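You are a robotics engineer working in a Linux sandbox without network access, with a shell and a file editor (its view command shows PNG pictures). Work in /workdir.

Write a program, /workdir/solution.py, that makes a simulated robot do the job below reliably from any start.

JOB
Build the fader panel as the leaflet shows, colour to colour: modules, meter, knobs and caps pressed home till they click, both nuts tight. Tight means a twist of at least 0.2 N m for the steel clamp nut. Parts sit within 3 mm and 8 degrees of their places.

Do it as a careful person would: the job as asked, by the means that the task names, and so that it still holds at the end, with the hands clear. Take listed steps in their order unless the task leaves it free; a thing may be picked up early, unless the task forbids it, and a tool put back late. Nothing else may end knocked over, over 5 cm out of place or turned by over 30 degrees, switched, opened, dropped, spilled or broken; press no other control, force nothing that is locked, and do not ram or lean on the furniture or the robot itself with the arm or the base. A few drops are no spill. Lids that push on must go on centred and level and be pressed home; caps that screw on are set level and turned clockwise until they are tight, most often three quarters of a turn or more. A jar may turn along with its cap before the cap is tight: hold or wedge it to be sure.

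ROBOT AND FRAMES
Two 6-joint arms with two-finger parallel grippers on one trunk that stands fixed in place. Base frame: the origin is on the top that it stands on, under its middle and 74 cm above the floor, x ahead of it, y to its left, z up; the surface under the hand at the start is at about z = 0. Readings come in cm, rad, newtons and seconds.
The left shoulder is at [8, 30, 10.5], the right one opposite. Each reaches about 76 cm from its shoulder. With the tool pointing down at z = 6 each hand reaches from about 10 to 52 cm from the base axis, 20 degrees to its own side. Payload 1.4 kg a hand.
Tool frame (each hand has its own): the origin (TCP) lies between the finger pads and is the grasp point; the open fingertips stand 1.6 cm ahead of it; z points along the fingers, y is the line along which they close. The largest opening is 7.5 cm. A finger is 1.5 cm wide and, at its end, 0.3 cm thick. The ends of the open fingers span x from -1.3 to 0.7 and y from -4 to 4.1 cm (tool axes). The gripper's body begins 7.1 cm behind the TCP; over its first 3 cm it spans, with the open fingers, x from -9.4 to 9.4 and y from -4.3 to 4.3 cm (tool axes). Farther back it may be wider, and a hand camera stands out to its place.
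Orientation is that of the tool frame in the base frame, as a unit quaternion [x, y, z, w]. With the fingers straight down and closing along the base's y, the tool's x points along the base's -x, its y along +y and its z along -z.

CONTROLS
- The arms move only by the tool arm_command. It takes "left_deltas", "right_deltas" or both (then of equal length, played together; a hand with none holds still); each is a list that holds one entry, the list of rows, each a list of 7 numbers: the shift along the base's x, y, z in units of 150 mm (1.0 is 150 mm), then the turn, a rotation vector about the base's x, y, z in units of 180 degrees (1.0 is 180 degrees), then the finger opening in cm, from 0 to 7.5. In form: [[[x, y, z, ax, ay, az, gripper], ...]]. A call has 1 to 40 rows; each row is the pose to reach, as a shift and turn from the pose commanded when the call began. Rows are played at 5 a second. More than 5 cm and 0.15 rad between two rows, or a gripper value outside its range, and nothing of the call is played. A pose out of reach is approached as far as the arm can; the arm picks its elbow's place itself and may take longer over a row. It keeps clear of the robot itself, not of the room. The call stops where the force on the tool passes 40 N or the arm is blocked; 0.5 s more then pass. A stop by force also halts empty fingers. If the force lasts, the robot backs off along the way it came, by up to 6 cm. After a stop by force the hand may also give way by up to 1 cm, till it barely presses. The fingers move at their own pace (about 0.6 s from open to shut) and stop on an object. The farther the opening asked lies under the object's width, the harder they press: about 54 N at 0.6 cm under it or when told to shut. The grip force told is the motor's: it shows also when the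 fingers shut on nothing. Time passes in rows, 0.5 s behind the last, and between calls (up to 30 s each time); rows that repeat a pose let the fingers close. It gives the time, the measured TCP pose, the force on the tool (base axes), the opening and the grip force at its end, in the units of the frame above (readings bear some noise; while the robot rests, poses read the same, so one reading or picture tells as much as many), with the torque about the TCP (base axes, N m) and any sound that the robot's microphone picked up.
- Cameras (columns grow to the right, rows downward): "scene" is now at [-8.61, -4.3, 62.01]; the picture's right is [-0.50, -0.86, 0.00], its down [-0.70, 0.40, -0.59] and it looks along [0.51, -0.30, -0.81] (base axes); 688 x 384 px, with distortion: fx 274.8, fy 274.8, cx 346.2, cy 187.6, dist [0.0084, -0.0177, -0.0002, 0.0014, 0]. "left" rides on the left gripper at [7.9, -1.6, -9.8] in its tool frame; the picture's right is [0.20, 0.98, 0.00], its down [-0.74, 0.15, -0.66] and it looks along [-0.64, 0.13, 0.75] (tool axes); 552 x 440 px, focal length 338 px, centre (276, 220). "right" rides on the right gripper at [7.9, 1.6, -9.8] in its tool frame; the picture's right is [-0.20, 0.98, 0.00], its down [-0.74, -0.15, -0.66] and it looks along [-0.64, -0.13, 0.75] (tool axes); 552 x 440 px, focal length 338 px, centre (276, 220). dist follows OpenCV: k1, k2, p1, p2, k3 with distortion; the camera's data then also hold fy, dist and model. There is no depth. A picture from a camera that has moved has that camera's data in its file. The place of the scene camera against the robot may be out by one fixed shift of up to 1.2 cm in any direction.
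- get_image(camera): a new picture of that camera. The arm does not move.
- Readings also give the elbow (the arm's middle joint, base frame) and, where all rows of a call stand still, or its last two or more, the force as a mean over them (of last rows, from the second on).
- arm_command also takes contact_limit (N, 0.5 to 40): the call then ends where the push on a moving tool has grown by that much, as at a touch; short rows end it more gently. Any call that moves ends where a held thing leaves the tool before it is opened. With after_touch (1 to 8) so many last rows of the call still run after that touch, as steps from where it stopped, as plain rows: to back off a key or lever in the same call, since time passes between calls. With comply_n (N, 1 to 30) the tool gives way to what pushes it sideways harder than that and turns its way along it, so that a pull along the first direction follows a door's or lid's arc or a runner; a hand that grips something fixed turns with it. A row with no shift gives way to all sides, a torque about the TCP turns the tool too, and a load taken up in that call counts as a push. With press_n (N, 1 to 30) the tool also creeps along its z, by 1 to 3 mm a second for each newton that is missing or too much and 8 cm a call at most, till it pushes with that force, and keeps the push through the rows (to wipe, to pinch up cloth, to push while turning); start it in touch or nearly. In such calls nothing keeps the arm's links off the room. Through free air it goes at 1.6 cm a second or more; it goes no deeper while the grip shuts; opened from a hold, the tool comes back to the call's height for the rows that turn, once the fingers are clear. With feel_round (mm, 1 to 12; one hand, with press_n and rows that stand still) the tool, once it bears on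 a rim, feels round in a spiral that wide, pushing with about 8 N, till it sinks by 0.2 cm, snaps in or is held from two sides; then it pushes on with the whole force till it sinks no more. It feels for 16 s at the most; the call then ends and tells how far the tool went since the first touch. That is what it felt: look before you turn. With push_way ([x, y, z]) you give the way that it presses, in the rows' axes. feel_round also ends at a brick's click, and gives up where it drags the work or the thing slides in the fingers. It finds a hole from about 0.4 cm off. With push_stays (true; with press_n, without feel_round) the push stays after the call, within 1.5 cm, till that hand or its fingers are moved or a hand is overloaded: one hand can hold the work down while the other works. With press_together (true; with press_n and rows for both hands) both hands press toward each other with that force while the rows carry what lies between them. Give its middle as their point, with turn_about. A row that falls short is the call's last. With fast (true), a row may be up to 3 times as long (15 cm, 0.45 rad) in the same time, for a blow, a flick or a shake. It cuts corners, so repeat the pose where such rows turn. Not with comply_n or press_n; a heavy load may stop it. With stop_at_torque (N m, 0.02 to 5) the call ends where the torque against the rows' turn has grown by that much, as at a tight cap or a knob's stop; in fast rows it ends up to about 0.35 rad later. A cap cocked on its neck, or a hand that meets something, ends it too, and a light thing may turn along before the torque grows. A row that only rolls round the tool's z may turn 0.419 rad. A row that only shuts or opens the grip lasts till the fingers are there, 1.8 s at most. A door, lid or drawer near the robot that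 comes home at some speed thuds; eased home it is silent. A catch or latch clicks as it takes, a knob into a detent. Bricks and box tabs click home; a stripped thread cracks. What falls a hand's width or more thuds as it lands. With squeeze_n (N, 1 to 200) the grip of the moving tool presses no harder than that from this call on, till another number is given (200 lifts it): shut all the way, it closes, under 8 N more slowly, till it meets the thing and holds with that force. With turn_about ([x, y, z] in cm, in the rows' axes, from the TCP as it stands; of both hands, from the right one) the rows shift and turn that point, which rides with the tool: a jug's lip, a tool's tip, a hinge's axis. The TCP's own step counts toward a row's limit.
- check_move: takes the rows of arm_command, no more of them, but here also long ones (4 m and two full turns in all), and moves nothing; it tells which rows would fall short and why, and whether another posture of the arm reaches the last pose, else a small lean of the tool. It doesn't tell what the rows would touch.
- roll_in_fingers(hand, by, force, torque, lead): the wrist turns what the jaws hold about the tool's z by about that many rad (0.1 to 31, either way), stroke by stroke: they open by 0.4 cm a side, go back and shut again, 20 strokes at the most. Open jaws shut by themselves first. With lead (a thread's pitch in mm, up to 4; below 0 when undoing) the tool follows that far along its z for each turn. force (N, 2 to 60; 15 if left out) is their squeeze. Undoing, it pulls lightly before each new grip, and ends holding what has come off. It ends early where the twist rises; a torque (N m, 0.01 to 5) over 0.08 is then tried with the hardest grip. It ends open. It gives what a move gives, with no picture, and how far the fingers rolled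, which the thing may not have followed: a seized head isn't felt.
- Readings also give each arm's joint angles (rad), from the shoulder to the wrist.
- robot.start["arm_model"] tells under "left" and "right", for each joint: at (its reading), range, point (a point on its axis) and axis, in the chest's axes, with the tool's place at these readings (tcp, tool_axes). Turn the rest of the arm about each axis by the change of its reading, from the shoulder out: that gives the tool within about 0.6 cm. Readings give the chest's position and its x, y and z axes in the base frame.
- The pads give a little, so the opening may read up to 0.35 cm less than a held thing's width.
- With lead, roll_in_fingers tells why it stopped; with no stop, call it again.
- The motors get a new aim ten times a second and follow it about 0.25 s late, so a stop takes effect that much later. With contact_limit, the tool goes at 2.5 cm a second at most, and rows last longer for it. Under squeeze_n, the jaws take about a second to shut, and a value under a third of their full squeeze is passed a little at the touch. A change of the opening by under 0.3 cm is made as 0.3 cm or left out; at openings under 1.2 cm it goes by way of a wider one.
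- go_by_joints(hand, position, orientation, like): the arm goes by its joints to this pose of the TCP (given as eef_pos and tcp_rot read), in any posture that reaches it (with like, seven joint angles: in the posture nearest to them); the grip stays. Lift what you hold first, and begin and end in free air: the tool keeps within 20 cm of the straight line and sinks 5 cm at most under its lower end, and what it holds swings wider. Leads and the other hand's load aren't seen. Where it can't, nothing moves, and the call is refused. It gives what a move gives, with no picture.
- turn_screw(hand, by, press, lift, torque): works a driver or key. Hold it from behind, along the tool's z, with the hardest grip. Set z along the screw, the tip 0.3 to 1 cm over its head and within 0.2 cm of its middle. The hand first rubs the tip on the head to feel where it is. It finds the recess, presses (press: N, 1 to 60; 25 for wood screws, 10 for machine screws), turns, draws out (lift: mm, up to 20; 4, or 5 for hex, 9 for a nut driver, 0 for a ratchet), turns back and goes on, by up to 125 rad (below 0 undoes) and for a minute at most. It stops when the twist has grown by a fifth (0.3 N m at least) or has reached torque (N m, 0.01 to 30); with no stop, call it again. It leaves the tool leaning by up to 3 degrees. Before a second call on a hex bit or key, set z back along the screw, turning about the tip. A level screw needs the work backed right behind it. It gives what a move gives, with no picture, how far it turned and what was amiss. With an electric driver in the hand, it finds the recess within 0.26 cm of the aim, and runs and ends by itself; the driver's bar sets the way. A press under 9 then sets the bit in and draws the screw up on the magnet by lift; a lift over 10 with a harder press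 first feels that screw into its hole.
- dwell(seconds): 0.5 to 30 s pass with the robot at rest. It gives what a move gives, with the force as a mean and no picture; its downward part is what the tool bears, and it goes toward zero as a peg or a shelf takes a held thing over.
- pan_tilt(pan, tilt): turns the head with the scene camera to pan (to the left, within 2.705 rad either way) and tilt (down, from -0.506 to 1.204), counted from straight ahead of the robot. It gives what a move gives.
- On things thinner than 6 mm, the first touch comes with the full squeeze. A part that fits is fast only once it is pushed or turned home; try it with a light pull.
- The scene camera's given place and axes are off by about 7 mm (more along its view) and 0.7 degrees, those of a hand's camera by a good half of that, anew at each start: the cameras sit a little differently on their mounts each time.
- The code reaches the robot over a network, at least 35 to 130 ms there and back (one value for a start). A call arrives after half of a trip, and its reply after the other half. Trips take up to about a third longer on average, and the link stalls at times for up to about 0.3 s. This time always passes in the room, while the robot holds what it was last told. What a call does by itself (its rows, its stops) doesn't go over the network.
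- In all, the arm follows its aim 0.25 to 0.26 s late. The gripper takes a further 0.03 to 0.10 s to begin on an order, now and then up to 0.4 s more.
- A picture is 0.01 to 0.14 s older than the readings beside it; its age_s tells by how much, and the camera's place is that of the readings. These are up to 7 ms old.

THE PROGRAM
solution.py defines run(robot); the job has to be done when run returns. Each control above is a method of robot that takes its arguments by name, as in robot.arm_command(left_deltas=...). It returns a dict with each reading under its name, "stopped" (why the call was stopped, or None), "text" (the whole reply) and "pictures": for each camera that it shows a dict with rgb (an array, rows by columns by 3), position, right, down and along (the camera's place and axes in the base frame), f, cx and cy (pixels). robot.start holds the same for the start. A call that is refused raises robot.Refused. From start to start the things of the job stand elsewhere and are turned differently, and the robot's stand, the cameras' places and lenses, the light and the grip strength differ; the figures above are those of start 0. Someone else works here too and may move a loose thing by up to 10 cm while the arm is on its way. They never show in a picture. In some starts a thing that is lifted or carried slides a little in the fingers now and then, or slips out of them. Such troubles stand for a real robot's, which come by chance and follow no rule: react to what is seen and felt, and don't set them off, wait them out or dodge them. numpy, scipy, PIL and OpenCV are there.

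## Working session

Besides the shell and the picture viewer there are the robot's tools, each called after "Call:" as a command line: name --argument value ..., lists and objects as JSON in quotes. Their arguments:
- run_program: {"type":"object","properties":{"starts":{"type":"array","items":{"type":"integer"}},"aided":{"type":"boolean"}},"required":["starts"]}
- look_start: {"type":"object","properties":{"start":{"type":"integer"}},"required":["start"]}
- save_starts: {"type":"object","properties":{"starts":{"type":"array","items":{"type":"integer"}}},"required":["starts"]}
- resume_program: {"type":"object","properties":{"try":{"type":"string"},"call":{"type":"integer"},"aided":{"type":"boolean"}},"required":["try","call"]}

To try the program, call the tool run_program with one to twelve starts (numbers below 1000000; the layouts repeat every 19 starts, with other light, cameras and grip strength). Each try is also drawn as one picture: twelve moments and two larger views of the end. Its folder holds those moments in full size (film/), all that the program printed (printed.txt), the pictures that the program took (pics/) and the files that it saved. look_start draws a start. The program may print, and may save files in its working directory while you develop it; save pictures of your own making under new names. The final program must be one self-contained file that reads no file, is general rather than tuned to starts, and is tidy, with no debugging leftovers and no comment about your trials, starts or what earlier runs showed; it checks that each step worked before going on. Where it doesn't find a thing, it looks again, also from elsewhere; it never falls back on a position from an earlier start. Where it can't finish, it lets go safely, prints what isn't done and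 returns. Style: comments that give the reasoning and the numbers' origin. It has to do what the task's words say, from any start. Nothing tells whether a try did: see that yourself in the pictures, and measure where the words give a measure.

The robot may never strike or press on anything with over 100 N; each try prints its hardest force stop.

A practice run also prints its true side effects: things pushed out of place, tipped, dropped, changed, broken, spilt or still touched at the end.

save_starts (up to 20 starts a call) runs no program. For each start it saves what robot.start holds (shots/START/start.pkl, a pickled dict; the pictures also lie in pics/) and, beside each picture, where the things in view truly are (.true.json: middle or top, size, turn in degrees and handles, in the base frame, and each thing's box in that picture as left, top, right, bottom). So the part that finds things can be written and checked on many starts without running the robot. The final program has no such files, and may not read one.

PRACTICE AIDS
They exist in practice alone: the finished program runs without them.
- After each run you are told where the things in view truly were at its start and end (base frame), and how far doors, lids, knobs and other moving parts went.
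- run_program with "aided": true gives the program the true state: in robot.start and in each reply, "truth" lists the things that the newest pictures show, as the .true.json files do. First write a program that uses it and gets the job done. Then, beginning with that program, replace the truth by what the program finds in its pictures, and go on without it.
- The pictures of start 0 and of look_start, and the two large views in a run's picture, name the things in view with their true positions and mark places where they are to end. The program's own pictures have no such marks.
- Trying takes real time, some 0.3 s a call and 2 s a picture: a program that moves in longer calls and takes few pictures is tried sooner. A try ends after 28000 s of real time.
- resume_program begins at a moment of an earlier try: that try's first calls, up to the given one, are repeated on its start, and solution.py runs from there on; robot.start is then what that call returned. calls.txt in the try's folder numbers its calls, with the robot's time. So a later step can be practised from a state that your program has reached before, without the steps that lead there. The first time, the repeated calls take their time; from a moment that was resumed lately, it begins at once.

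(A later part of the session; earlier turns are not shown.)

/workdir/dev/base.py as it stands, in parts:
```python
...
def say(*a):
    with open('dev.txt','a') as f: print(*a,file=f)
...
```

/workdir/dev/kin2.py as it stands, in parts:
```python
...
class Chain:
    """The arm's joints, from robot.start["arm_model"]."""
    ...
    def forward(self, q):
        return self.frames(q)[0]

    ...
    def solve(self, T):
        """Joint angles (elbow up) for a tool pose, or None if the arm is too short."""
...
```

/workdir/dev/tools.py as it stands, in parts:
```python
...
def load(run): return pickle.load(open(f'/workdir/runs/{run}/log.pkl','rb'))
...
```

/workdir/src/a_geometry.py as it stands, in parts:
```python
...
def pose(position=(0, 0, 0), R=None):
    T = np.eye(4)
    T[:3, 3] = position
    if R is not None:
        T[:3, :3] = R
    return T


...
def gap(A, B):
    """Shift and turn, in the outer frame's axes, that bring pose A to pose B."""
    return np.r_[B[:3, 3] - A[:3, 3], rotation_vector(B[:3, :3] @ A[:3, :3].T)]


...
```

```bash
cd /workdir; cat src/a_geometry.py; cat src/b_vision.py
```

```text
import itertools
import time

import cv2
import numpy as np
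from scipy.spatial import ConvexHull
from scipy.spatial.transform import Rotation

# ---------------------------------------------------------------------------
# Poses are 4 x 4 matrices; lengths are in cm, angles in rad.
# ---------------------------------------------------------------------------

DEG = np.pi / 180
EX, EY, EZ = np.eye(3)


def unit(v):
    v = np.asarray(v, float)
    return v / np.maximum(np.linalg.norm(v, axis=-1, keepdims=True), 1e-12)


def rotation(vector):
    return cv2.Rodrigues(np.asarray(vector, float).reshape(3, 1))[0]


def rotation_vector(R):
    return Rotation.from_matrix(R).as_rotvec()


def pose(position=(0, 0, 0), R=None):
    T = np.eye(4)
    T[:3, 3] = position
    if R is not None:
        T[:3, :3] = R
    return T


def flat_pose(x, y, z, yaw=0.0):
    return pose((x, y, z), rotation(yaw * EZ))


def turn(vector):
    return pose(R=rotation(vector))


def inverse(T):
    return pose(-T[:3, :3].T @ T[:3, 3], T[:3, :3].T)


def apply(T, points):
    return np.asarray(points, float) @ T[:3, :3].T + T[:3, 3]


def shifted(T, by):
    """T moved by a vector of the outer frame."""
    return pose(by) @ T


def small_pose(six):
    """The pose of a shift and a rotation vector."""
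    return pose(six[:3], rotation(six[3:]))


def six_of(T):
    return np.r_[T[:3, 3], rotation_vector(T[:3, :3])]


def gap(A, B):
    """Shift and turn, in the outer frame's axes, that bring pose A to pose B."""
    return np.r_[B[:3, 3] - A[:3, 3], rotation_vector(B[:3, :3] @ A[:3, :3].T)]


def nudged(T, six):
    """The converse of gap()."""
    return pose(T[:3, 3] + six[:3], rotation(six[3:]) @ T[:3, :3])


def yaw_of(T):
    return np.arctan2(T[1, 0] - T[0, 1], T[0, 0] + T[1, 1])


def wrap(angle):
    return (angle + np.pi) % (2 * np.pi) - np.pi


def angle_between(a, b):
    return np.arccos(np.clip(unit(a) @ unit(b), -1, 1))


def adjoint(T):
    """Carries small motions (shift, turn) from the axes of T into the outer frame."""
    A = np.zeros((6, 6))
    A[:3, :3] = A[3:, 3:] = T[:3, :3]
    A[:3, 3:] = np.cross(T[:3, 3], T[:3, :3].T).T
    return A


def spread(frame, shift, twist):
    """Covariance of a pose that is uncertain along and about the axes of frame."""
    S = adjoint(frame) * np.r_[np.broadcast_to(shift, 3), np.broadcast_to(twist, 3)]
    return S @ S.T


def carried(T, covariance):
    return adjoint(T) @ covariance @ adjoint(T).T
from a_geometry import *

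# ---------------------------------------------------------------------------
# Edge models, and fitting them to a picture.
# ---------------------------------------------------------------------------

# Across an edge, towards a face of such a colour, this mix of R, G and B grows.
# The mix for blue is nought for the duller blue of the mat.
KEYS = {None: (0, 0, 0), "light": (1, 1, 1), "dark": (-1, -1, -1),
        "red": (1, -0.6, -0.4), "yellow": (0.6, 0.4, -1), "green": (-0.6, 1, -0.4),
        "blue": (-0.2, -1, 0.9), "white": (0, 0, 0)}


class Solid:
    """A convex body, which hides what is behind it and is in the fingers' way."""

    def __init__(self, corners, planes=None):
        self.corners = np.asarray(corners, float)
        if planes is None:
            planes = np.unique(ConvexHull(self.corners).equations.round(5), axis=0)
        self.planes = planes

    def moved(self, T):
        return Solid(apply(T, self.corners), self.planes @ inverse(T))

    def clearance(self, points):
        """A lower bound of the points' distance from the body; below 0 inside it."""
        return (points @ self.planes[:, :3].T + self.planes[:, 3]).max(axis=-1)


def box_solid(low, high):
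    planes = np.c_[np.r_[np.eye(3), -np.eye(3)], np.r_[-np.asarray(high, float), low]]
    return Solid(list(itertools.product(*zip(low, high))), planes)


class Shape:
    """Points along the edges of a rigid thing, and its solids.

    Each point has its edge's direction, the normals of the two faces that meet
    there, a radius (a rounded edge is seen that far out from the point), the way
    into the first face, and colour keys for when the edge is an outline or a crease.
    """

    FIELDS = ("point", "along", "face1", "face2", "inward", "radius", "outline_key",
              "crease_key", "weight")
    VECTORS = ("along", "face1", "face2", "inward")

    def __init__(self, step=0.4):
        self.step = step
        self.solids = []
        for name in self.FIELDS:
            setattr(self, name, np.zeros(0 if name in ("radius", "weight") else (0, 3)))

    def add(self, point, along, face1, face2, inward, radius=0.0, outline=None, crease=None,
            weight=1.0):
        n = len(point)
        # The points of one edge share their errors, so a long edge counts less per point.
        values = (point, along, face1, face2, inward, radius, KEYS[outline], KEYS[crease],
                  weight / np.sqrt(n))
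        for name, value in zip(self.FIELDS, values):
            old = getattr(self, name)
            setattr(self, name, np.concatenate([old, np.broadcast_to(value, (n,) + old.shape[1:])]))

    def line(self, a, b, face1, face2, inward=None, **style):
        a, b = np.asarray(a, float), np.asarray(b, float)
        n = max(2, int(np.linalg.norm(b - a) / self.step + 0.437))
        share = (np.arange(n) + 1.0) / (n + 1)
        inward = -np.asarray(face2, float) if inward is None else inward
        self.add(a + share[:, None] * (b - a), unit(b - a), face1, face2, inward, **style)

    def rectangle(self, x0, x1, y0, y1, z):
        """The sides of a level rectangle, each with its outward normal."""
        return [((x0, y0, z), (x0, y1, z), -EX), ((x1, y0, z), (x1, y1, z), EX),
                ((x0, y0, z), (x1, y0, z), -EY), ((x0, y1, z), (x1, y1, z), EY)]

    def box(self, x0, x1, y0, y1, z0, z1, colour=None, crease=None, round_by=0.0, edges="tsb",
            weight=1.0):
        """A block; edges tells which count: top, sides (the upright ones), bottom."""
        self.solids.append(box_solid((x0, y0, z0), (x1, y1, z1)))
        r = round_by
        x0, x1, y0, y1 = x0 + r, x1 - r, y0 + r, y1 - r
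        style = dict(radius=r, outline=colour, weight=weight)
        for letter, z, up in (("t", z1 - r, EZ), ("b", z0 + r, -EZ)):
            if letter in edges:
                for a, b, out in self.rectangle(x0, x1, y0, y1, z):
                    self.line(a, b, up, out, crease=crease if letter == "t" else None, **style)
        if "s" in edges:
            for (x, nx), (y, ny) in itertools.product(((x0, -EX), (x1, EX)), ((y0, -EY), (y1, EY))):
                self.line((x, y, z0 + r), (x, y, z1 - r), nx, ny, **style)

    def patch(self, x0, x1, y0, y1, z, colour, up=EZ, weight=1.0):
        """A rectangle printed on a level face."""
        for a, b, out in self.rectangle(x0, x1, y0, y1, z):
            self.line(a, b, up, up, inward=-out, crease=colour, weight=weight)

    def pocket(self, x0, x1, y0, y1, z):
        """The rim of a recess, whose walls are darker than the face round it."""
        for a, b, out in self.rectangle(x0, x1, y0, y1, z):
            self.line(a, b, EZ, -out, outline="light", crease="light")

    def round_points(self, x, y, z, radius):
        n = max(12, 4 * int(2 * np.pi * radius / self.step / 4 + 0.437))
        angle = np.arange(n) * 2 * np.pi / n
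        out = np.c_[np.cos(angle), np.sin(angle), np.zeros(n)]
        return (x, y, z) + radius * out, np.cross(EZ, out), out

    def ring(self, x, y, z, radius, up=EZ, weight=1.0, **style):
        """The rim of a round end."""
        point, along, out = self.round_points(x, y, z, radius)
        self.add(point, along, up, out, -out, weight=2 * weight, **style)

    def disc(self, x, y, z, radius, colour, up=EZ, weight=1.0):
        """A round mark or hole on a level face."""
        point, along, out = self.round_points(x, y, z, radius)
        self.add(point, along, up, up, -out, crease=colour, weight=2 * weight)

    def shaft(self, x, y, z0, z1, radius, colour=None, weight=1.0):
        """The side of a cylinder, which is seen as two outlines."""
        for side in (1, -1):
            self.line((x, y, z0), (x, y, z1), np.zeros(3), np.zeros(3), radius=side * radius,
                      outline=colour, weight=weight)
        angle = np.arange(12) * np.pi / 6
        self.solids.append(Solid([(x + radius * np.cos(a), y + radius * np.sin(a), z)
                                  for a in angle for z in (z0, z1)]))

    def moved(self, T):
        out = Shape(self.step)
        for name in self.FIELDS:
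            value = getattr(self, name)
            setattr(out, name, value @ T[:3, :3].T if name in self.VECTORS else value)
        out.point = apply(T, self.point)
        out.solids = [solid.moved(T) for solid in self.solids]
        return out

    @classmethod
    def joined(cls, shapes):
        out = cls()
        for name in cls.FIELDS:
            setattr(out, name, np.concatenate([getattr(s, name) for s in shapes]))
        out.solids = [solid for s in shapes for solid in s.solids]
        return out


def hidden(points, solids, grow):
    """Which points (camera frame) lie behind one of the solids, each grown by grow."""
    if not solids or not len(points):
        return np.zeros(len(points), bool)
    planes = np.concatenate([s.planes for s in solids]).astype(np.float32)
    first = np.cumsum([0] + [len(s.planes) for s in solids[:-1]])
    rate = planes[:, :3] @ points.T.astype(np.float32)
    rate[np.abs(rate) < 1e-6] = 1e-6
    share = (grow - planes[:, 3:]) / rate
    enter = np.maximum.reduceat(np.where(rate < 0, share, 0), first)
    leave = np.minimum.reduceat(np.where(rate > 0, share, 1), first)
    return (enter < leave).any(axis=0)


class Picture:
    """An image with its lens. blockers are solids in the camera's frame, such as the fingers."""

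    def __init__(self, data):
        self.rgb = np.asarray(data["rgb"], np.float32)
        self.soft = cv2.GaussianBlur(self.rgb, (0, 0), 0.7)
        self.height, self.width = self.rgb.shape[:2]
        self.focal = np.array([data["f"], data.get("fy", data["f"])], float)
        self.centre = np.array([data["cx"], data["cy"]]) - 0.5
        self.dist = np.asarray(data["dist"], float) if "dist" in data else None
        axes = np.c_[data["right"], data["down"], data["along"]]
        self.given = pose(data["position"], Rotation.from_matrix(axes).as_matrix())
        self.camera = self.given
        self.blockers = []
        self.blind = np.zeros((self.height, self.width), bool)
        grey = self.soft.mean(axis=2)
        self.grain = max(0.15, 1.5 * float(np.median(np.abs(np.diff(grey, axis=1)))))

    def project(self, points):
        xy = points[..., :2] / np.maximum(points[..., 2:], 0.5)
        if self.dist is not None:
            k1, k2, p1, p2, k3 = self.dist
            x, y = xy[..., 0], xy[..., 1]
            r2 = np.minimum(x * x + y * y, 3.0)
            bulge = 1 + r2 * (k1 + r2 * (k2 + r2 * k3))
            xy = np.stack([x * bulge + 2 * p1 * x * y + p2 * (r2 + 2 * x * x),
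                           y * bulge + p1 * (r2 + 2 * y * y) + 2 * p2 * x * y], axis=-1)
        return xy * self.focal + self.centre

    def pixel(self, points):
        """Where points of the base frame appear."""
        return self.project(apply(inverse(self.camera), points))

    def on_level(self, pixel, z):
        """The point at height z (base frame) that a pixel shows."""
        xy = (np.asarray(pixel, float) - self.centre) / self.focal
        if self.dist is not None:
            xy = cv2.undistortPoints(xy.reshape(1, 1, 2), np.eye(3), self.dist).ravel()
        ray = self.camera[:3, :3] @ np.r_[xy, 1]
        return self.camera[:3, 3] + ray * (z - self.camera[2, 3]) / min(ray[2], -1e-3)

    def inside(self, uv, border=3):
        ok = ((uv >= border) & (uv <= (self.width - 1 - border, self.height - 1 - border))).all(-1)
        at = np.clip(np.rint(uv), 0, (self.width - 1, self.height - 1)).astype(int)
        return ok & ~self.blind[at[..., 1], at[..., 0]]

    def sample(self, uv, image=None):
        """Colours at an array (n, m, 2) of places."""
        image = self.soft if image is None else image
        return cv2.remap(image, uv.astype(np.float32), None, cv2.INTER_LINEAR,
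                         borderMode=cv2.BORDER_REPLICATE)


class Edges:
    """The edge points of a shape that a picture shows when the shape is at T (camera frame)."""

    def __init__(self, picture, shape, T, blockers=(), anywhere=False):
        R = T[:3, :3].T
        point, along = apply(T, shape.point), shape.along @ R
        face1, face2, inward = shape.face1 @ R, shape.face2 @ R, shape.inward @ R
        sight = unit(point)
        seen1, seen2 = -(face1 * sight).sum(1), -(face2 * sight).sum(1)
        across = unit(np.cross(along, sight))
        curved = ~shape.face1.any(axis=1)
        outline = curved | (seen1 * seen2 < 0)
        away = np.where(curved, np.sign(shape.radius), np.sign(((face1 + face2) * across).sum(1)))
        point = point + across * (away * np.abs(shape.radius) * outline)[:, None]
        inward = np.where(outline[:, None], -across * away[:, None], inward)
        # A face seen edge-on brings two edges too close together to tell apart.
        keep = curved | (np.maximum(seen1, seen2) > 0.15)
        keep &= outline | ((shape.radius == 0) & (np.minimum(seen1, seen2) > 0.12))
        keep &= (point[:, 2] > 2) & (np.abs((along * sight).sum(1)) < 0.97)
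        if not anywhere:
            keep &= picture.inside(picture.project(point))
        index = np.flatnonzero(keep)
        near = point[index] - 0.05 * sight[index]
        covered = hidden(near, [s.moved(T) for s in shape.solids], -0.02)
        covered |= hidden(near - 0.25 * sight[index], list(blockers), 0.08)
        covered |= hidden(point[index], picture.blockers, 0.09)
        self.index = index = index[~covered]
        self.point, self.weight, self.outline = point[index], shape.weight[index], outline[index]
        self.uv = picture.project(self.point)
        self.tangent = unit(picture.project(self.point + 0.01 * along[index]) - self.uv)
        normal = self.tangent[:, ::-1] * (1, -1)
        into = picture.project(self.point + 0.01 * inward[index]) - self.uv
        self.normal = normal * np.where((normal * into).sum(1) < 0, -1, 1)[:, None]
        self.key = unit(np.where(self.outline[:, None], shape.outline_key[index],
                                 shape.crease_key[index]))
        # How far each point moves across its edge, in pixels, for a small motion of the shape.
        depth = self.point[:, 2:]
        scaled = self.normal * picture.focal
        pull = np.c_[scaled, -(scaled * self.point[:, :2] / depth).sum(1)] / depth
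        self.motion = np.c_[pull, np.cross(self.point, pull)]

    def __len__(self):
        return len(self.index)

    def profiles(self, picture, reach):
        """Edge strength (0 to 1) and raw contrast at half-pixel steps across each edge."""
        steps = np.arange(-2 * reach - 1, 2 * reach + 2) * 0.5
        places = self.uv[:, None] + steps[None, :, None] * self.normal[:, None]
        colour = sum(picture.sample(places + k * self.tangent[:, None]) for k in (-1.5, 0, 1.5)) / 3
        change = colour[:, 2:] - colour[:, :-2]
        contrast = np.linalg.norm(change, axis=2)
        keyed = np.einsum("nsc,nc->ns", change, self.key)
        contrast[(keyed < 0.1 * contrast) & self.key.any(axis=1)[:, None]] = 0
        contrast[~picture.inside(places[:, 1:-1], 1)] = 0
        # What counts as a clear edge scales with the grain and with the brightness there.
        clear = 2.5 * picture.grain + 0.025 * colour[:, 1:-1].mean(axis=2)
        return steps[1:-1], contrast ** 2 / (contrast ** 2 + 2 * clear ** 2), contrast

    def match(self, picture, doubt):
        """Offset of the likeliest edge from each point, and its strength."""
        doubt = np.broadcast_to(doubt, len(self))
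        steps, strength, contrast = self.profiles(picture, int(min(12, 2 + 2.5 * doubt.max())))
        peak = np.zeros_like(contrast, bool)
        peak[:, 1:-1] = (contrast[:, 1:-1] > contrast[:, :-2]) & (contrast[:, 1:-1] >= contrast[:, 2:])
        merit = peak * strength * contrast ** 0.5 * np.exp(-0.5 * (steps / doubt[:, None]) ** 2)
        best = np.clip(merit.argmax(axis=1), 1, len(steps) - 2)
        row = np.arange(len(self))
        a, b, c = (contrast[row, best + k] for k in (-1, 0, 1))
        offset = steps[best] + np.clip(0.25 * (c - a) / np.maximum(2 * b - a - c, 1e-6), -0.25, 0.25)
        return offset, strength[row, best] * peak[row, best]


def root(covariance):
    values, vectors = np.linalg.eigh(covariance)
    return vectors * np.sqrt(np.maximum(values, 1e-14))


class Fit:
    """A shape's pose T in the camera's frame, from its edges and a prior (T0, covariance).

    support is the share of the visible edge points that found an edge where the fit
    puts them, count their number; information tells what the picture alone fixes.
    """

    NOISE = 0.35  # px: error of one whole edge

    def __init__(self, picture, shape, T0, covariance, blockers=(), start=None, search=True):
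        self.T, self.covariance = T0 if start is None else start, covariance
        self.support, self.count, self.information = 0.0, 0, np.zeros((6, 6))
        S = root(covariance)
        z = np.zeros(6) if start is None else np.linalg.solve(S, six_of(start @ inverse(T0)))
        doubts = (1.5, 1.0, 0.8, 0.8) if search else (2.5, 1.5, 1.0, 0.8, 0.8)
        for round_ in range(2 * search + len(doubts)):
            edges = Edges(picture, shape, self.T, blockers)
            if len(edges) < 6:
                return
            J = edges.motion @ S
            if round_ < 2 * search:
                step = self.search(picture, edges, J, z, 1.0 if round_ == 0 else 0.4)
            else:
                doubt = doubts[round_ - 2 * search]
                offset, strength = edges.match(picture, doubt)
                step = np.zeros(6)
                for _ in range(4):
                    miss = (offset - J @ step) / (0.7 * doubt)
                    w = edges.weight * strength / (1 + miss ** 2) ** 2 / self.NOISE ** 2
                    H = J.T @ (w[:, None] * J) + np.eye(6)
                    step = np.linalg.solve(H, J.T @ (w * offset) - z)
            z = z + step
            self.T = small_pose(S @ step) @ self.T
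        self.covariance = S @ np.linalg.solve(H, S.T)
        self.information = edges.motion.T @ (w[:, None] * edges.motion)
        self.strain = float(np.linalg.norm(z))
        self.edges, self.found = edges, strength * (np.abs(offset - J @ step) < 1.0)
        self.count = len(edges)
        self.support = float(np.average(self.found, weights=edges.weight))

    @staticmethod
    def search(picture, edges, J, z, width):
        """The step that puts most points on edges: a random search that narrows down."""
        pick = np.unique(np.linspace(0, len(edges) - 1, 400).astype(int))
        size = width * np.linalg.norm(J, axis=1)
        reach = int(np.clip(3 * np.percentile(size, 80) + 2, 3, 45))
        strength = edges.profiles(picture, reach)[1][pick]
        J, weight, row = J[pick], edges.weight[pick] * len(edges) / len(pick), np.arange(len(pick))
        random = np.random.default_rng(0)
        best, steps = np.zeros((1, 6)), random.normal(size=(1500, 6)) * width
        # Directions in which the points move much are narrowed first.
        gain, axes = np.linalg.eigh(J.T @ J / len(J))
        for blur in np.geomspace(max(0.8, reach / 7), 0.6, 5):
            table = cv2.GaussianBlur(strength, (2 * int(5 * blur) + 1, 1), 2 * blur, sigmaY=0.1,
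                                     borderType=cv2.BORDER_CONSTANT) * np.sqrt(max(1, blur))
            steps = np.r_[best, steps]
            at = np.clip(np.rint(2 * (steps @ J.T + reach)).astype(int), 0, 4 * reach)
            score = table[row, at] @ weight - 0.25 * ((steps + z) ** 2).sum(1)
            best = steps[np.argsort(-score)[:12]]
            jitter = np.minimum(0.5 * width, 0.6 * blur / np.sqrt(gain + 1e-9))
            steps = np.repeat(best, 50, axis=0) + (random.normal(size=(600, 6)) * jitter) @ axes.T
        return best[0]
```

```bash
cd /workdir; cat dev/kin2.py; cat dev/base.py; cat dev/tools.py; cat dev/show.py
```

```text
import sys; sys.path[:0]=['/workdir/src']
from a_geometry import *
class Chain:
    """The arm's joints, from robot.start["arm_model"]."""
    MOVING = [0, 1, 3, 4, 5, 6]  # the third of the seven readings is a dummy

    def __init__(self, start, hand):
        model = start["arm_model"][hand]
        chest = pose(start["chest position"], np.array(start["chest axes"]).T)
        self.at, self.range = (np.array(model[k])[self.MOVING] for k in ("at", "range"))
        self.points = apply(chest, np.array(model["point"])[self.MOVING])
        self.axes = unit(np.array(model["axis"])[self.MOVING] @ chest[:3, :3].T)
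        axes = Rotation.from_matrix(np.array(model["tool_axes"]).T).as_matrix()
        self.tool = chest @ pose(model["tcp"], axes)
        # With these readings the upper arm stands upright and the rest points along +x.
        self.square = np.array([0, 0, np.pi / 2, 0, np.pi / 2, 0])
        tool, axes, points = self.frames(self.square)
        self.sign = np.sign([axes[0, 2], axes[1, 1], axes[2, 1], axes[3, 1], axes[4, 2], axes[5, 0]])
        self.foot = points[0]
        wrist = np.array([points[4, 0], points[0, 1], points[5, 2]])
        self.wrist_in_tool = apply(inverse(tool), wrist)
        self.tool_axes = tool[:3, :3]
        # The arm's plane as complex numbers: outward + 1j * upward.
        plane = [complex(p[0] - self.foot[0], p[2]) for p in (*points[1:4], wrist)]
        self.shoulder, self.links = plane[0], np.diff(plane)

    def frames(self, q):
        """The tool's pose, and each joint's axis and a point on it."""
        R, t = np.eye(3), np.zeros(3)
        axes, points = np.empty((6, 3)), np.empty((6, 3))
        for j, angle in enumerate(np.asarray(q) - self.at):
            axes[j], points[j] = R @ self.axes[j], R @ self.points[j] + t
            R = R @ rotation(self.axes[j] * angle)
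            t = points[j] - R @ self.points[j]
        return pose(t, R) @ self.tool, axes, points

    def forward(self, q):
        return self.frames(q)[0]

    def jacobian(self, q):
        T, axes, points = self.frames(q)
        return np.r_[np.cross(axes, T[:3, 3] - points).T, axes.T]

    def solve(self, T):
        """Joint angles (elbow up) for a tool pose, or None if the arm is too short."""
        w = apply(T, self.wrist_in_tool) - self.foot
        heading = np.arctan2(w[1], w[0])
        R = rotation(-heading * EZ) @ T[:3, :3] @ self.tool_axes.T
        pitch = np.arctan2(-R[2, 0], R[0, 0])
        swing = np.arcsin(np.clip(R[1, 0], -1, 1))
        roll = np.arctan2(-R[1, 2], R[1, 1])
        upper, fore, hand = self.links
        span = complex(np.hypot(w[0], w[1]), w[2] + self.foot[2]) - self.shoulder - hand * np.exp(-1j * pitch)
        bend = (abs(span) ** 2 - abs(upper) ** 2 - abs(fore) ** 2) / (2 * abs(upper) * abs(fore))
        if abs(bend) >= 1:
            return None
        elbow = np.arccos(bend) + np.angle(fore / upper)
        lift = np.angle((upper + fore * np.exp(-1j * elbow)) / span)
        return self.square + self.sign * [heading, lift, elbow, wrap(pitch - lift - elbow), swing, roll]
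if __name__=='__main__':
    import pickle
    st=pickle.load(open('/workdir/shots/0/start.pkl','rb')); np.set_printoptions(precision=4,suppress=True)
    for h in ('left','right'):
        K=Chain(st,h); print(K.sign,K.links,K.shoulder,K.wrist_in_tool)
        for q in ([.3,.5,1.2,1.1,1.8,-1],[-.9,.1,2,.5,1.1,1.9]): print(K.solve(K.forward(q))-q)
        t=time.time(); [K.solve(K.tool) for _ in range(1000)]; print(time.time()-t)
import numpy as np, time, os, pickle
from scipy.spatial.transform import Rotation as Rot
DOWN = Rot.from_quat([0,1,0,0])
def ori(yaw, pitch=0, roll=0):
    return Rot.from_euler('z',yaw,degrees=True)*Rot.from_euler('y',-pitch,degrees=True)*Rot.from_euler('x',roll,degrees=True)*DOWN
class Bot:
    def __init__(s, robot):
        s.r=robot; st=robot.start; s.last=st
        s.cmd={h:(np.array(st[h+'_eef_pos']),Rot.from_quat(st[h+'_tcp_rot'])) for h in ('left','right')}
        s.g={h:7.5 for h in s.cmd}
        s.log=[]
    def move(s,h,p,R=None,g=None,hold=2,step=3,**kw):
        p0,R0=s.cmd[h]
        if R is None: R=R0
        if g is not None: s.g[h]=g
        d=np.array(p,float)-p0; rv=(R*R0.inv()).as_rotvec()
        n=int(max(1,np.ceil(np.linalg.norm(d)/step),np.ceil(np.linalg.norm(rv)/0.13)))
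        rows=[[float(v) for v in [*(d*k/n/15),*(rv*k/n/np.pi),s.g[h]]] for k in range(1,n+1)]
        rows+=[rows[-1]]*hold
        r=s.r.arm_command(**{h+'_deltas':[rows]},**kw); s.last=r
        s.cmd[h]=(np.array(p,float),R)
        e=np.array(r[h+'_eef_pos'])-p; er=np.degrees((Rot.from_quat(r[h+'_tcp_rot'])*R.inv()).as_rotvec())
        extra=[l for l in r['text'].split('\n') if not l.startswith(('left','right','chest','head','time'))]
        say(h,np.round(p,2),'err',e.round(2),er.round(1),'F',r[h+'_wrist_force'],'op',r[h+'_opening'],r['stopped'] or '',extra or '')
        return r
    def pic(s,c,tag=''):
        r=s.r.get_image(camera=c)
        s.log.append(dict(cam=c,tag=tag,pic=r['pictures'][c],read={k:v for k,v in s.last.items() if k not in('pictures',)},keys=list(r.keys()),truth=r.get('truth')))
        return r
    def save(s):
        pickle.dump(dict(log=s.log,start={k:v for k,v in s.r.start.items()}),open('log.pkl','wb'))
def say(*a):
    with open('dev.txt','a') as f: print(*a,file=f)
def goto(b,K,h,p,R,**kw):
    """joint-space path, played as rows"""
    p0,R0=b.cmd[h]; q0,_=K.ik(p0,R0,np.array(b.last[h+'_joint angles'])[[0,1,3,4,5,6]].clip(K.rng[:,0]+.04,K.rng[:,1]-.04)); q1,e=K.ik(np.array(p,float),R)
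    if e>.05: say('unreachable',p,e); return False
    n=int(np.clip(np.abs(q1-q0).sum()/0.1,2,36)); rows=[]
    for k in range(1,n+1):
        T=K.fk(q0+(q1-q0)*k/n); rows.append([float(v) for v in [*((T[:3,3]-p0)/15),*((Rot.from_matrix(T[:3,:3])*R0.inv()).as_rotvec()/np.pi),b.g[h]]])
    b.last=b.r.arm_command(**{h+'_deltas':[rows+[rows[-1]]*2]},fast=True); b.cmd[h]=(np.array(p,float),R)
    say(h,np.round(p,1),np.round(np.array(b.last[h+'_eef_pos'])-p,2),b.last['stopped'],[l for l in b.last['text'].split('\n') if not l.startswith(('left','right','chest','head','time'))]); return True
import sys; sys.path[:0]=['/workdir/src','/workdir/dev']
from b_vision import *
import pickle
np.set_printoptions(precision=3,suppress=True,linewidth=170)
def load(run): return pickle.load(open(f'/workdir/runs/{run}/log.pkl','rb'))
def draw(pic,shape,T,im=None,col=None,s=2,fit=None,blockers=(),gamma=0.7):
    if im is None: im=cv2.resize(((pic.rgb[...,::-1]/255)**gamma*255).astype(np.uint8),None,fx=s,fy=s,interpolation=cv2.INTER_CUBIC)
    e=Edges(pic,shape,T,blockers)
    if len(e)==0: return im
    off,st=e.match(pic,0.8)
    for uv,o,k in zip(e.uv,off,st):
        c=col or ((0,255,0) if k>.5 and abs(o)<1 else (0,0,255))
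        cv2.circle(im,tuple(np.rint(((uv+.5)*s-.5)*16).astype(int)),20,c,-1,cv2.LINE_AA,4)
    return im
def bundle(build,P,free,obs,rounds=4,prior=0.3,verbose=True):
    """obs: dicts pic,T,T0,cov,arg. build(P,arg)->Shape"""
    P=dict(P); P0=dict(P)
    for it in range(rounds):
        H=np.eye(len(free))/prior**2; g=np.array([P0[k]-P[k] for k in free])/prior**2; cache={}; sup=[]; back=[]; rs=[]
        for o in obs:
            a=o.get('arg')
            if a not in cache:
                sh=build(P,a); D=[]
                for k in free:
                    s2=build({**P,k:P[k]+1e-5},a); D.append(((s2.point-sh.point)/1e-5,(np.abs(s2.radius)-np.abs(sh.radius))/1e-5))
                cache[a]=(sh,np.array([d[0] for d in D]),np.array([d[1] for d in D]))
            sh,D,Dr=cache[a]
            f=Fit(o['pic'],sh,o['T0'],o['cov'],start=o.get('T'),search=o.get('T') is None,blockers=o.get('blockers',())); o['T']=f.T; o['fit']=f
            if f.count<10 or f.support<o.get('min',.35): continue
            sup.append(f.support)
            e=Edges(o['pic'],sh,f.T,o.get('blockers',())); dbt=2.5 if it<rounds-3 else 1.2 if it<rounds-1 else .8
            off,st=e.match(o['pic'],dbt); w=e.weight*st/(1+(off/dbt)**2)**2/.35**2; rs+=list(off[st>.6])
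            Jd=np.einsum('knc,nc->nk',D[:,e.index]@f.T[:3,:3].T,e.motion[:,:3])-(Dr[:,e.index]*e.outline*338/e.point[:,2]).T
            S=root(o['cov']); J=e.motion@S; z=np.linalg.solve(S,six_of(f.T@inverse(o['T0'])))
            A=J.T@(w[:,None]*J)+np.eye(6); B=J.T@(w[:,None]*Jd); b=J.T@(w*off)-z
            H+=Jd.T@(w[:,None]*Jd)-B.T@np.linalg.solve(A,B); g+=Jd.T@(w*off)-B.T@np.linalg.solve(A,b)
        d=np.linalg.solve(H,g)
        for k,v in zip(free,d): P[k]+=v
        if verbose: print(it,'used',len(sup),'support',np.mean(sup).round(3),'med|off|',np.median(np.abs(rs)).round(3),'max step',np.abs(d).max().round(3))
    sd=np.sqrt(np.diag(np.linalg.inv(H)))
    print(', '.join(f"{k}={P[k]:.3f}"+(f"(±{s:.2f})" if s>.015 else '') for k,s in zip(free,sd)))
    return P
MOUNT=small_pose(np.array([7.87,1.623,-9.853,-0.5154,-0.6319,1.6895]))
def mount(h): return MOUNT if h=='right' else np.diag([1,-1,1,1])@MOUNT@np.diag([-1,1,1,1])
def finger_solids(h,op,M=None):
    Mi=inverse(mount(h) if M is None else M); out=[]; g=0 if M is not None else .35
    for s in (1,-1):
        V=lambda L:[(x,s*(op/2+y),z) for x,y,z in L]
        out.append(Solid(V([(.73+g,-.06-g,1.4+g),(.73+g,.28+g,1.4+g),(-.5-g,-.06-g,1.3+g),(-.5-g,.28+g,1.3+g),(.73+g,.74+g,-1.38),(.73+g,.07-g,-1.38),(-2.9-g,.07-g,-1.38),(-1,.74+g,-1.38)])).moved(Mi))
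        out.append(Solid(V([(.73+g,.74+g,-1.38),(.73+g,.07-g,-1.38),(-2.9-g,.07-g,-1.38),(-1,.74+g,-1.38),(.73+g,2.5+g,-5),(.73+g,2.5+g,-7),(.73+g,.3-g,-7),(-7-g,.3-g,-6),(-7,.3-g,-7),(-3,2.5,-7)])).moved(Mi))
    out.append(box_solid((-5,-7,-9),(.8+g,7,-6.5+g)).moved(Mi))
    return out
import sys,pickle,cv2,numpy as np
sys.path.insert(0,'/workdir/dev')
from mont import mont
def show(run,idx,out='view/a.png',cols=2,scale=1.6,rot=True):
    L=pickle.load(open(f'/workdir/runs/{run}/log.pkl','rb'))['log']
    ims=[]
    for i in idx:
        im=np.ascontiguousarray(L[i]['pic']['rgb'][...,::-1])
        if rot and L[i]['cam']!='scene': im=cv2.rotate(im,cv2.ROTATE_180)
        ims.append(im)
    mont(ims,out,cols,scale,labels=[f"{i} {L[i]['tag']}" for i in idx])
if __name__=='__main__':
    show(sys.argv[1],[int(i) for i in sys.argv[2].split(',')],sys.argv[3],int(sys.argv[4]),float(sys.argv[5]))
```

```bash
cd /workdir; cat > solution.py <<'EOF'
import sys; sys.path[:0]=['/workdir/dev','/workdir/src']
from kin2 import *
from base import say
import pickle
def run(robot):
    log=[]
    try: body(robot,log)
    finally: pickle.dump(dict(log=log,start=robot.start),open('log.pkl','wb'))
def body(robot,log):
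    h='right'; K=Chain(robot.start,h)
    c=np.array(robot.start['truth'][0]['centre'])-[16.5,0,2.3]
    T=pose(c+[0,-3,9],np.diag([-1.,1,-1]))
    r=robot.go_by_joints(hand=h,position=[float(v) for v in T[:3,3]],orientation=[0,1,0,0]); say(r['text'])
    S=dict(q=K.solve(T))
    def go(q,n=1,hold=0,tag='',pic=False,**kw):
        T0=K.forward(S['q']); rows=[]
        for k in list(range(1,n+1))+[n]*hold:
            d=gap(T0,K.forward(S['q']+(q-S['q'])*k/n)); rows.append([float(v) for v in [*d[:3]/15,*d[3:]/np.pi,7.5]])
        r=robot.arm_command(right_deltas=[rows],**kw); S['q']=q
        log.append(dict(tag=tag,cmd=q,read={k:v for k,v in r.items() if k not in('pictures','truth')},pic=robot.get_image(camera=h)['pictures'][h] if pic else None))
    q0=S['q'].copy()
    go(q0,tag='start',pic=True)
    # all joints together, staircase forwards and back
    for d in [.004]*7+[-.004]*14+[.004]*10+[.001]*6+[-.02]+[-.001]*8:
        go(S['q']+d,tag='stair',pic=True)
    for k in range(4):
        log.append(dict(tag='dwell',cmd=S['q'],read={k:v for k,v in robot.dwell(seconds=3).items() if k not in('pictures','truth')},pic=None))
    for n in (2,4,8):
        for s in (1,-1): go(q0+s*.03,n=n,tag=f'ramp{n}',pic=True); go(S['q'],tag='again')
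EOF
ls start0/pics
```

```text
000_left.json
000_left.png
000_right.json
000_right.png
000_scene.json
000_scene.png
```

Call:
run_program --starts '[0,5]' --aided true

```text
start 0: the program ran to its end; ended at 70 s after 117 calls; force stops 0; side effects: none; picture: runs/008_start0/film.png
truly, at the start (base frame, cm): module clamp bar middle [46.5, -13.5, 2.3], turned -90.0 degrees; red channel module middle [29.5, -36.5, 3.1], turned -90.0 degrees; red gain knob middle [16.8, -53.8, 0.8], turned 94.0 degrees; red fader cap middle [11.9, 7.9, 0.7], turned -85.0 degrees; red square keycap middle [41.9, 7.6, 1.6], turned -147.0 degrees; yellow channel module middle [29.5, -44.5, 3.1], turned -90.0 degrees; yellow gain knob middle [44.8, 24.9, 0.9], turned 49.0 degrees; yellow fader cap middle [44.4, -56.1, 1.7], turned 49.0 degrees; yellow square keycap middle [49.9, -54.8, 1.6], turned -16.0 degrees; blue channel module middle [29.5, 11.5, 3.1], turned -90.0 degrees; blue fader cap middle [46.7, -39.7, 1.7], turned 44.0 degrees; blue square keycap middle [45.6, 19.5, 1.6], turned 130.0 degrees; green channel module middle [29.5, 3.5, 3.1], turned -90.0 degrees; green gain knob middle [47.0, 12.1, 1.9], turned -18.0 degrees; green fader cap middle [40.3, -52.6, 1.7], turned 116.0 degrees; green square keycap middle [22.9, 20.4, 1.6], turned -57.0 degrees
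truly, at the end (base frame, cm): module clamp bar middle [46.5, -13.5, 2.3], turned -90.0 degrees; red channel module middle [29.5, -36.5, 3.1], turned -90.0 degrees; red gain knob middle [16.8, -53.8, 0.8], turned 94.0 degrees; red fader cap middle [11.9, 7.9, 0.7], turned -85.0 degrees; red square keycap middle [41.9, 7.6, 1.6], turned -147.0 degrees; yellow gain knob middle [44.8, 24.9, 0.9], turned 49.0 degrees; blue channel module middle [29.5, 11.5, 3.1], turned -90.0 degrees; blue fader cap middle [46.7, -39.7, 1.7], turned 44.0 degrees; blue square keycap middle [45.6, 19.5, 1.6], turned 130.0 degrees; green channel module middle [29.5, 3.5, 3.1], turned -90.0 degrees; green gain knob middle [47.0, 12.1, 1.9], turned -18.0 degrees; green square keycap middle [22.9, 20.4, 1.6], turned -57.0 degrees; steel clamp nut middle [49.2, 24.5, 0.9], turned -57.0 degrees; steel clamp nut middle [42.3, -38.4, 1.7], turned 104.0 degrees; fader panel frame middle [30.0, -16.5, 4.1], turned -90.0 degrees; blue parts board middle [34.5, -16.5, 0.9], turned -90.0 degrees

start 5: the program ran to its end; ended at 73 s after 117 calls; force stops 0; side effects: none; picture: runs/008_start5/film.png
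truly, at the start (base frame, cm): module clamp bar middle [46.5, -3.5, 2.3], turned -90.0 degrees; red channel module middle [29.5, -26.5, 3.1], turned -90.0 degrees; red gain knob middle [14.9, -23.2, 0.9], turned 130.0 degrees; red fader cap middle [13.0, 10.6, 0.7], turned -169.0 degrees; red square keycap middle [43.5, 39.8, 0.6], turned -150.0 degrees; yellow channel module middle [34.4, -39.7, 3.1], turned -22.0 degrees; yellow gain knob middle [40.6, 15.5, 1.9], turned -87.0 degrees; yellow fader cap middle [42.9, -13.5, 1.7], turned -160.0 degrees; yellow square keycap middle [42.2, -47.7, 1.0], turned -111.0 degrees; blue channel module middle [29.5, 21.5, 3.1], turned -90.0 degrees; blue gain knob middle [14.4, -19.4, 0.9], turned -130.0 degrees; blue fader cap middle [46.9, -30.8, 1.7], turned 34.0 degrees; blue square keycap middle [40.6, 21.8, 1.6], turned -75.0 degrees; green channel module middle [29.5, 13.5, 3.1], turned -90.0 degrees; green gain knob middle [41.6, 35.2, 0.9], turned -103.0 degrees; green fader cap middle [52.4, -45.6, 0.7], turned -151.0 degrees
truly, at the end (base frame, cm): module clamp bar middle [46.5, -3.5, 2.3], turned -90.0 degrees; red channel module middle [29.5, -26.5, 3.1], turned -90.0 degrees; red gain knob middle [14.9, -23.2, 0.9], turned 130.0 degrees; red fader cap middle [13.0, 10.6, 0.7], turned -169.0 degrees; red square keycap middle [43.5, 39.8, 0.6], turned -150.0 degrees; yellow channel module middle [34.4, -39.7, 3.1], turned -22.0 degrees; yellow gain knob middle [40.6, 15.5, 1.9], turned -87.0 degrees; yellow fader cap middle [42.9, -13.5, 1.7], turned -160.0 degrees; blue channel module middle [29.5, 21.5, 3.1], turned -90.0 degrees; blue gain knob middle [14.4, -19.4, 0.9], turned -130.0 degrees; blue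 fader cap middle [46.9, -30.8, 1.7], turned 34.0 degrees; blue square keycap middle [40.6, 21.8, 1.6], turned -75.0 degrees; green channel module middle [29.5, 13.5, 3.1], turned -90.0 degrees; green gain knob middle [41.6, 35.2, 0.9], turned -103.0 degrees; green square keycap middle [7.8, 8.4, 0.6], turned -162.0 degrees; needle meter middle [45.7, -20.5, 2.8], turned -90.0 degrees
```

View /workdir/start0/pics/000_scene.png

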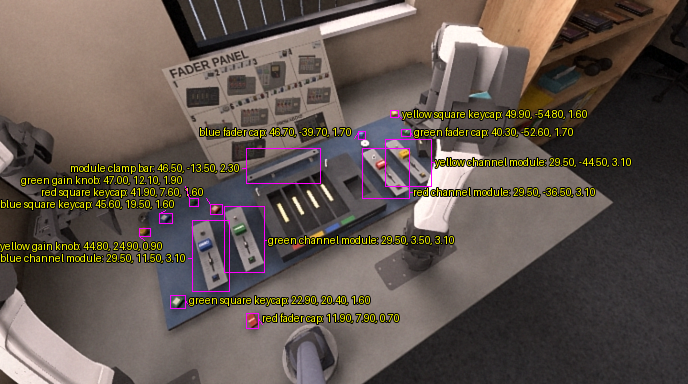

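```bash
cd /workdir; cat runs/008_start0/dev.txt | head -30; cat > dev/step.py <<'EOF'
from tools import *
from kin2 import Chain
import sys
for run in sys.argv[1:]:
    D=load(run); K=Chain(D['start'],'right')
    print(run); q0=D['log'][0]['cmd']; r0=None
    for l in D['log']:
        q=np.array(l['read']['right_joint angles'])[K.MOVING]
        if r0 is None: r0=q
        print(f"{l['tag']:6s} t={l['read']['time_s']:.1f} cmd {1000*(l['cmd']-q0)[0]:5.0f} e",np.rint(1000*(q-l['cmd'])).astype(int),'moved',np.rint(1000*(q-r0)).astype(int),'F',l['read']['right_wrist_force'],l['read']['right_wrist_torque'])
EOF
cd dev; python3 step.py 008_start0
```

```text
time_s: 1.5
left_eef_pos: [39.76, 29.42, 10.86]
left_tcp_rot: [-0.002, 1.0, -0.005, -0.005]
left_wrist_force: [0.8, 0.6, 0.7]
left_wrist_torque: [-0.01, 0.01, -0.01]
left_opening: 7.5
left_gripper_force: 0.0
left_joint angles: [0.01, 0.44, 0.0, 1.354, 1.36, 1.56, 0.014]
left_elbow: [19.21, 29.9, 34.4]
right_eef_pos: [29.74, -16.56, 9.36]
right_tcp_rot: [-0.018, 1.0, 0.007, -0.003]
right_wrist_force: [-1.4, -0.5, -0.1]
right_wrist_torque: [0.02, 0.05, 0.04]
right_opening: 7.5
right_gripper_force: 0.0
right_joint angles: [0.442, 0.161, 0.0, 1.778, 1.201, 1.557, 0.405]
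right_elbow: [11.59, -27.3, 36.59]
chest position: [0.01, -0.02, 10.5]
chest axes: [[1.0, 0.0001, 0.0], [-0.0001, 1.0, 0.0], [0.0, 0.0, 1.0]]
head pan, tilt: [-0.527, 0.935]
008_start0
start  t=2.3 cmd     0 e [ -1  -9  -2   9 -14  -9] moved [0 0 0 0 0 0] F [-0.3, 0.1, -0.1] [0.05, 0.05, 0.02]
stair  t=3.1 cmd     4 e [ -1 -13  -6   3 -13  -8] moved [ 4  0  0 -2  5  5] F [-0.1, -0.9, 1.3] [0.01, 0.01, 0.03]
stair  t=4.0 cmd     8 e [ -3 -16  -8  -1 -10  -7] moved [ 6  1  2 -2 12 10] F [0.3, 0.3, 1.7] [0.06, 0.02, 0.0]
stair  t=4.8 cmd    12 e [ -6 -16 -10  -5 -12  -9] moved [ 7  5  4 -2 14 12] F [1.3, -1.1, 0.4] [0.05, 0.01, 0.01]
stair  t=5.7 cmd    16 e [ -6 -17  -9  -7 -13 -11] moved [11  8  9  0 17 14] F [0.8, 0.0, 0.6] [0.04, 0.0, -0.01]
stair  t=6.5 cmd    20 e [ -7 -19  -8 -11 -13 -12] moved [14 10 14  0 21 17] F [0.3, -0.6, 0.9] [0.03, -0.01, 0.02]
stair  t=7.4 cmd    24 e [ -2 -14 -10  -8 -10  -7] moved [23 19 16  7 28 26] F [0.4, -1.3, 1.0] [0.06, 0.0, -0.01]
stair  t=8.3 cmd    28 e [ -6 -13 -12 -10 -11  -9] moved [23 24 18  9 31 28] F [-0.2, -0.3, 1.1] [0.04, 0.03, 0.01]
stair  t=9.1 cmd    24 e [-4 -7 -8 -3 -7 -5] moved [21 26 18 12 31 28] F [-0.4, -0.2, -0.2] [0.07, 0.02, 0.04]
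stair  t=10.0 cmd    20 e [ 0 -5 -4  1 -3 -1] moved [21 24 18 12 31 28] F [-0.8, -0.8, -0.1] [0.02, 0.0, -0.01]
stair  t=10.8 cmd    16 e [ 1 -1  0  5  1  3] moved [18 24 18 12 31 28] F [-1.0, -1.0, -0.3] [0.0, 0.01, -0.02]
stair  t=11.7 cmd    12 e [3 3 2 6 4 7] moved [16 24 16  9 30 28] F [0.5, 0.3, 0.0] [0.01, 0.02, -0.02]
stair  t=12.5 cmd     8 e [7 7 6 4 8 9] moved [16 24 16  3 30 26] F [0.6, 0.6, 0.7] [-0.04, 0.03, 0.01]
stair  t=13.4 cmd     4 e [ 9 11 10  8 12 13] moved [14 24 16  3 30 26] F [-1.3, 2.3, -1.1] [-0.05, 0.01, 0.0]
stair  t=14.2 cmd     0 e [ 6 15 14  9 12 13] moved [ 7 24 16  0 26 22] F [-1.2, 0.5, -1.6] [-0.07, -0.01, -0.04]
stair  t=15.0 cmd    -4 e [ 9 17 15  9 14 12] moved [ 6 22 13 -4 24 17] F [0.4, 0.5, -0.5] [-0.05, 0.03, -0.04]
stair  t=15.8 cmd    -8 e [ 7 20 17  6 15 11] moved [  0  21  11 -11  21  12] F [0.4, 1.2, -2.5] [-0.08, 0.0, -0.02]
stair  t=16.7 cmd   -12 e [ 8 20 16  7 15 13] moved [ -3  17   6 -14  17  10] F [0.7, 0.6, -1.7] [-0.05, -0.04, -0.01]
stair  t=17.5 cmd   -16 e [ 7 24 13  9 16  7] moved [ -8  17  -1 -16  14   0] F [-0.1, 0.7, -1.4] [-0.02, -0.01, -0.04]
stair  t=18.4 cmd   -20 e [ 7 23 12 11 15  7] moved [-12  12  -6 -18   9  -4] F [0.0, 0.7, -1.9] [-0.05, 0.05, -0.02]
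stair  t=19.2 cmd   -24 e [ 4 20 16  8 13  9] moved [-19   5  -6 -25   3  -6] F [0.1, 1.2, -1.3] [-0.04, 0.0, -0.04]
stair  t=20.0 cmd   -28 e [ 6 24 13 11 12  6] moved [-21   5 -13 -26  -2 -13] F [0.6, 1.4, -1.6] [-0.09, -0.02, -0.01]
stair  t=20.9 cmd   -24 e [ 2 16  9  5  8  2] moved [-21   1 -13 -28  -2 -13] F [0.8, 0.2, -1.2] [-0.03, 0.0, -0.01]
stair  t=21.7 cmd   -20 e [ 2 14  5  1  6 -2] moved [-17   3 -13 -28   0 -13] F [-0.3, 0.2, -0.1] [0.03, -0.01, -0.01]
stair  t=22.6 cmd   -16 e [-2 10  1 -3  2 -6] moved [-17   3 -13 -28   0 -13] F [-0.6, -0.8, -0.7] [-0.02, -0.02, 0.0]
stair  t=23.4 cmd   -12 e [ -4   6  -2  -7  -2 -10] moved [-15   3 -12 -28   0 -13] F [0.1, 0.2, 1.0] [0.01, -0.02, 0.04]
stair  t=24.4 cmd    -8 e [-5  2 -6 -4 -4 -3] moved [-12   3 -12 -21   2  -2] F [0.8, -0.1, 0.1] [0.04, -0.02, 0.04]
stair  t=25.3 cmd    -4 e [ -4  -2 -10  -8  -8  -5] moved [ -7   3 -12 -21   2   0] F [1.7, 0.1, 0.9] [0.05, 0.0, 0.01]
stair  t=26.1 cmd     0 e [ -8  -6 -12  -7 -12  -9] moved [ -7   3 -10 -16   2   0] F [0.1, -0.2, 1.1] [0.05, 0.01, 0.01]
stair  t=26.9 cmd     4 e [ -5 -10 -11  -7 -15 -10] moved [  0   3  -5 -12   3   3] F [0.5, -0.6, 0.6] [0.06, -0.01, 0.0]
stair  t=27.8 cmd     8 e [ -5 -14 -13  -6 -15  -5] moved [ 4  3 -3 -7  7 12] F [-0.1, 0.3, 0.8] [0.06, -0.03, 0.04]
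stair  t=28.6 cmd    12 e [ -4 -16 -10  -8 -14  -4] moved [ 9  5  4 -5 12 17] F [-0.5, -0.7, 1.6] [0.05, 0.0, 0.04]
stair  t=29.4 cmd    13 e [ -5 -17  -8  -9 -13  -7] moved [ 9  5  7 -5 14 15] F [1.1, -0.4, 1.8] [0.04, -0.01, 0.0]
stair  t=30.2 cmd    14 e [ -6 -16  -9 -10 -14  -6] moved [ 9  7  7 -5 14 17] F [-0.3, 0.2, 1.2] [0.06, -0.02, 0.02]
stair  t=31.1 cmd    15 e [ -7 -17 -10 -11 -15  -7] moved [ 9  7  7 -5 14 17] F [0.4, -1.9, 0.8] [0.08, 0.01, 0.0]
stair  t=31.9 cmd    16 e [ -6 -17 -11  -5 -13  -8] moved [11  8  7  2 17 17] F [0.2, -0.7, 1.3] [0.08, -0.02, 0.06]
stair  t=32.8 cmd    17 e [ -5 -16 -12  -6 -12  -9] moved [13 10  7  2 19 17] F [0.6, -0.7, 0.7] [0.03, 0.01, 0.02]
stair  t=33.6 cmd    18 e [ -6 -17 -11  -7 -13 -10] moved [13 10  9  2 19 17] F [-0.5, -1.2, 1.6] [0.04, 0.0, 0.04]
stair  t=34.4 cmd    -2 e [5 1 7 6 4 5] moved [ 4  8  7 -5 16 12] F [0.1, 0.7, -0.4] [-0.03, 0.07, -0.03]
stair  t=35.2 cmd    -3 e [4 2 8 1 5 4] moved [  2   8   7 -11  16  10] F [0.1, 0.7, -0.8] [-0.06, 0.02, -0.02]
stair  t=36.1 cmd    -4 e [5 3 9 2 6 5] moved [  2   8   7 -11  16  10] F [-1.3, -0.9, -0.6] [-0.02, -0.02, -0.05]
stair  t=36.9 cmd    -5 e [ 6  4 10  3  7  6] moved [  2   8   7 -11  16  10] F [-2.4, -0.3, -1.8] [-0.03, -0.02, -0.01]
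stair  t=37.7 cmd    -6 e [ 7  5 10  4  8  7] moved [  2   8   6 -11  16  10] F [-1.8, -0.1, -1.3] [-0.02, 0.04, 0.0]
stair  t=38.6 cmd    -7 e [ 8  6 11  4  9  8] moved [  2   8   6 -12  16  10] F [-0.2, -0.2, -0.7] [-0.04, 0.02, 0.0]
stair  t=39.4 cmd    -8 e [ 7  7 12  5 10  9] moved [  0   8   6 -12  16  10] F [-0.5, -0.1, -0.9] [-0.03, 0.01, -0.02]
stair  t=40.2 cmd    -9 e [ 8  8 13  6 11 10] moved [  0   8   6 -12  16  10] F [-1.3, 0.3, -1.1] [-0.05, -0.01, -0.02]
stair  t=41.1 cmd   -10 e [ 9  9 10  7 12 11] moved [  0   8   2 -12  16  10] F [-1.2, 0.4, -1.7] [0.0, 0.0, -0.04]
dwell  t=44.7 cmd   -10 e [ 8  9  8  7 12 11] moved [ -1   8   0 -12  16  10] F [-0.8, -0.2, -1.0] [-0.03, 0.01, -0.03]
dwell  t=48.3 cmd   -10 e [ 8  9  8  7 12 11] moved [ -1   8   0 -12  16  10] F [-0.1, 0.1, -1.7] [-0.01, -0.01, -0.04]
dwell  t=51.8 cmd   -10 e [ 8  8  7  7 12 11] moved [ -1   7  -1 -12  16  10] F [-0.6, 0.6, -1.6] [0.02, -0.02, -0.02]
dwell  t=55.4 cmd   -10 e [ 6  8  7  7 12  9] moved [ -3   7  -1 -12  16   8] F [0.1, 1.2, -1.3] [-0.01, -0.06, -0.04]
ramp2  t=56.3 cmd    30 e [ -5 -17 -11  -9 -18 -10] moved [26 22 21 12 26 29] F [-0.2, -0.9, 1.2] [0.08, 0.02, 0.03]
again  t=57.2 cmd    30 e [ -5 -17  -9  -6 -14  -8] moved [26 22 23 15 30 31] F [-0.7, -1.6, 1.7] [0.06, 0.01, 0.03]
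ramp2  t=58.1 cmd   -30 e [ 3 22  8 16 19 15] moved [-26   1 -20 -23   3  -6] F [0.6, -0.5, -1.2] [-0.04, -0.03, 0.0]
again  t=59.0 cmd   -30 e [ 3 21  6 13 12 14] moved [-26   0 -22 -26  -4  -7] F [-0.6, 0.6, -2.3] [-0.07, -0.03, -0.05]
ramp4  t=60.4 cmd    30 e [ -8 -13 -16  -4 -14  -8] moved [23 26 16 17 30 31] F [-0.6, -0.2, 1.4] [0.06, 0.01, 0.02]
again  t=61.2 cmd    30 e [ -8 -13 -16  -2 -11  -5] moved [23 26 16 19 33 34] F [0.9, 0.3, 0.5] [0.04, 0.01, 0.02]
ramp4  t=62.5 cmd   -30 e [ 5 15 16 13 14 10] moved [-24  -6 -12 -26  -2 -11] F [0.4, -0.4, -0.6] [-0.07, 0.01, -0.02]
again  t=63.4 cmd   -30 e [ 5 15 16 11 12  8] moved [-24  -6 -12 -28  -4 -13] F [-0.2, 0.8, -0.8] [-0.06, -0.01, 0.0]
ramp8  t=65.5 cmd    30 e [ -8 -10 -16  -6 -14 -11] moved [23 29 16 15 30 28] F [-0.1, -0.5, 1.5] [0.03, -0.05, 0.07]
again  t=66.4 cmd    30 e [ -6 -10 -16  -4 -11 -10] moved [25 29 16 17 33 29] F [0.5, -0.6, 0.8] [0.06, 0.02, 0.02]
ramp8  t=68.7 cmd   -30 e [ 3 22  9 11 12  5] moved [-26   1 -19 -28  -4 -16] F [1.4, 1.1, -1.0] [-0.05, 0.01, 0.0]
again  t=69.6 cmd   -30 e [ 3 17  9  4 11  5] moved [-26  -4 -19 -35  -5 -16] F [1.8, 1.0, -1.1] [-0.04, -0.04, -0.04]
```

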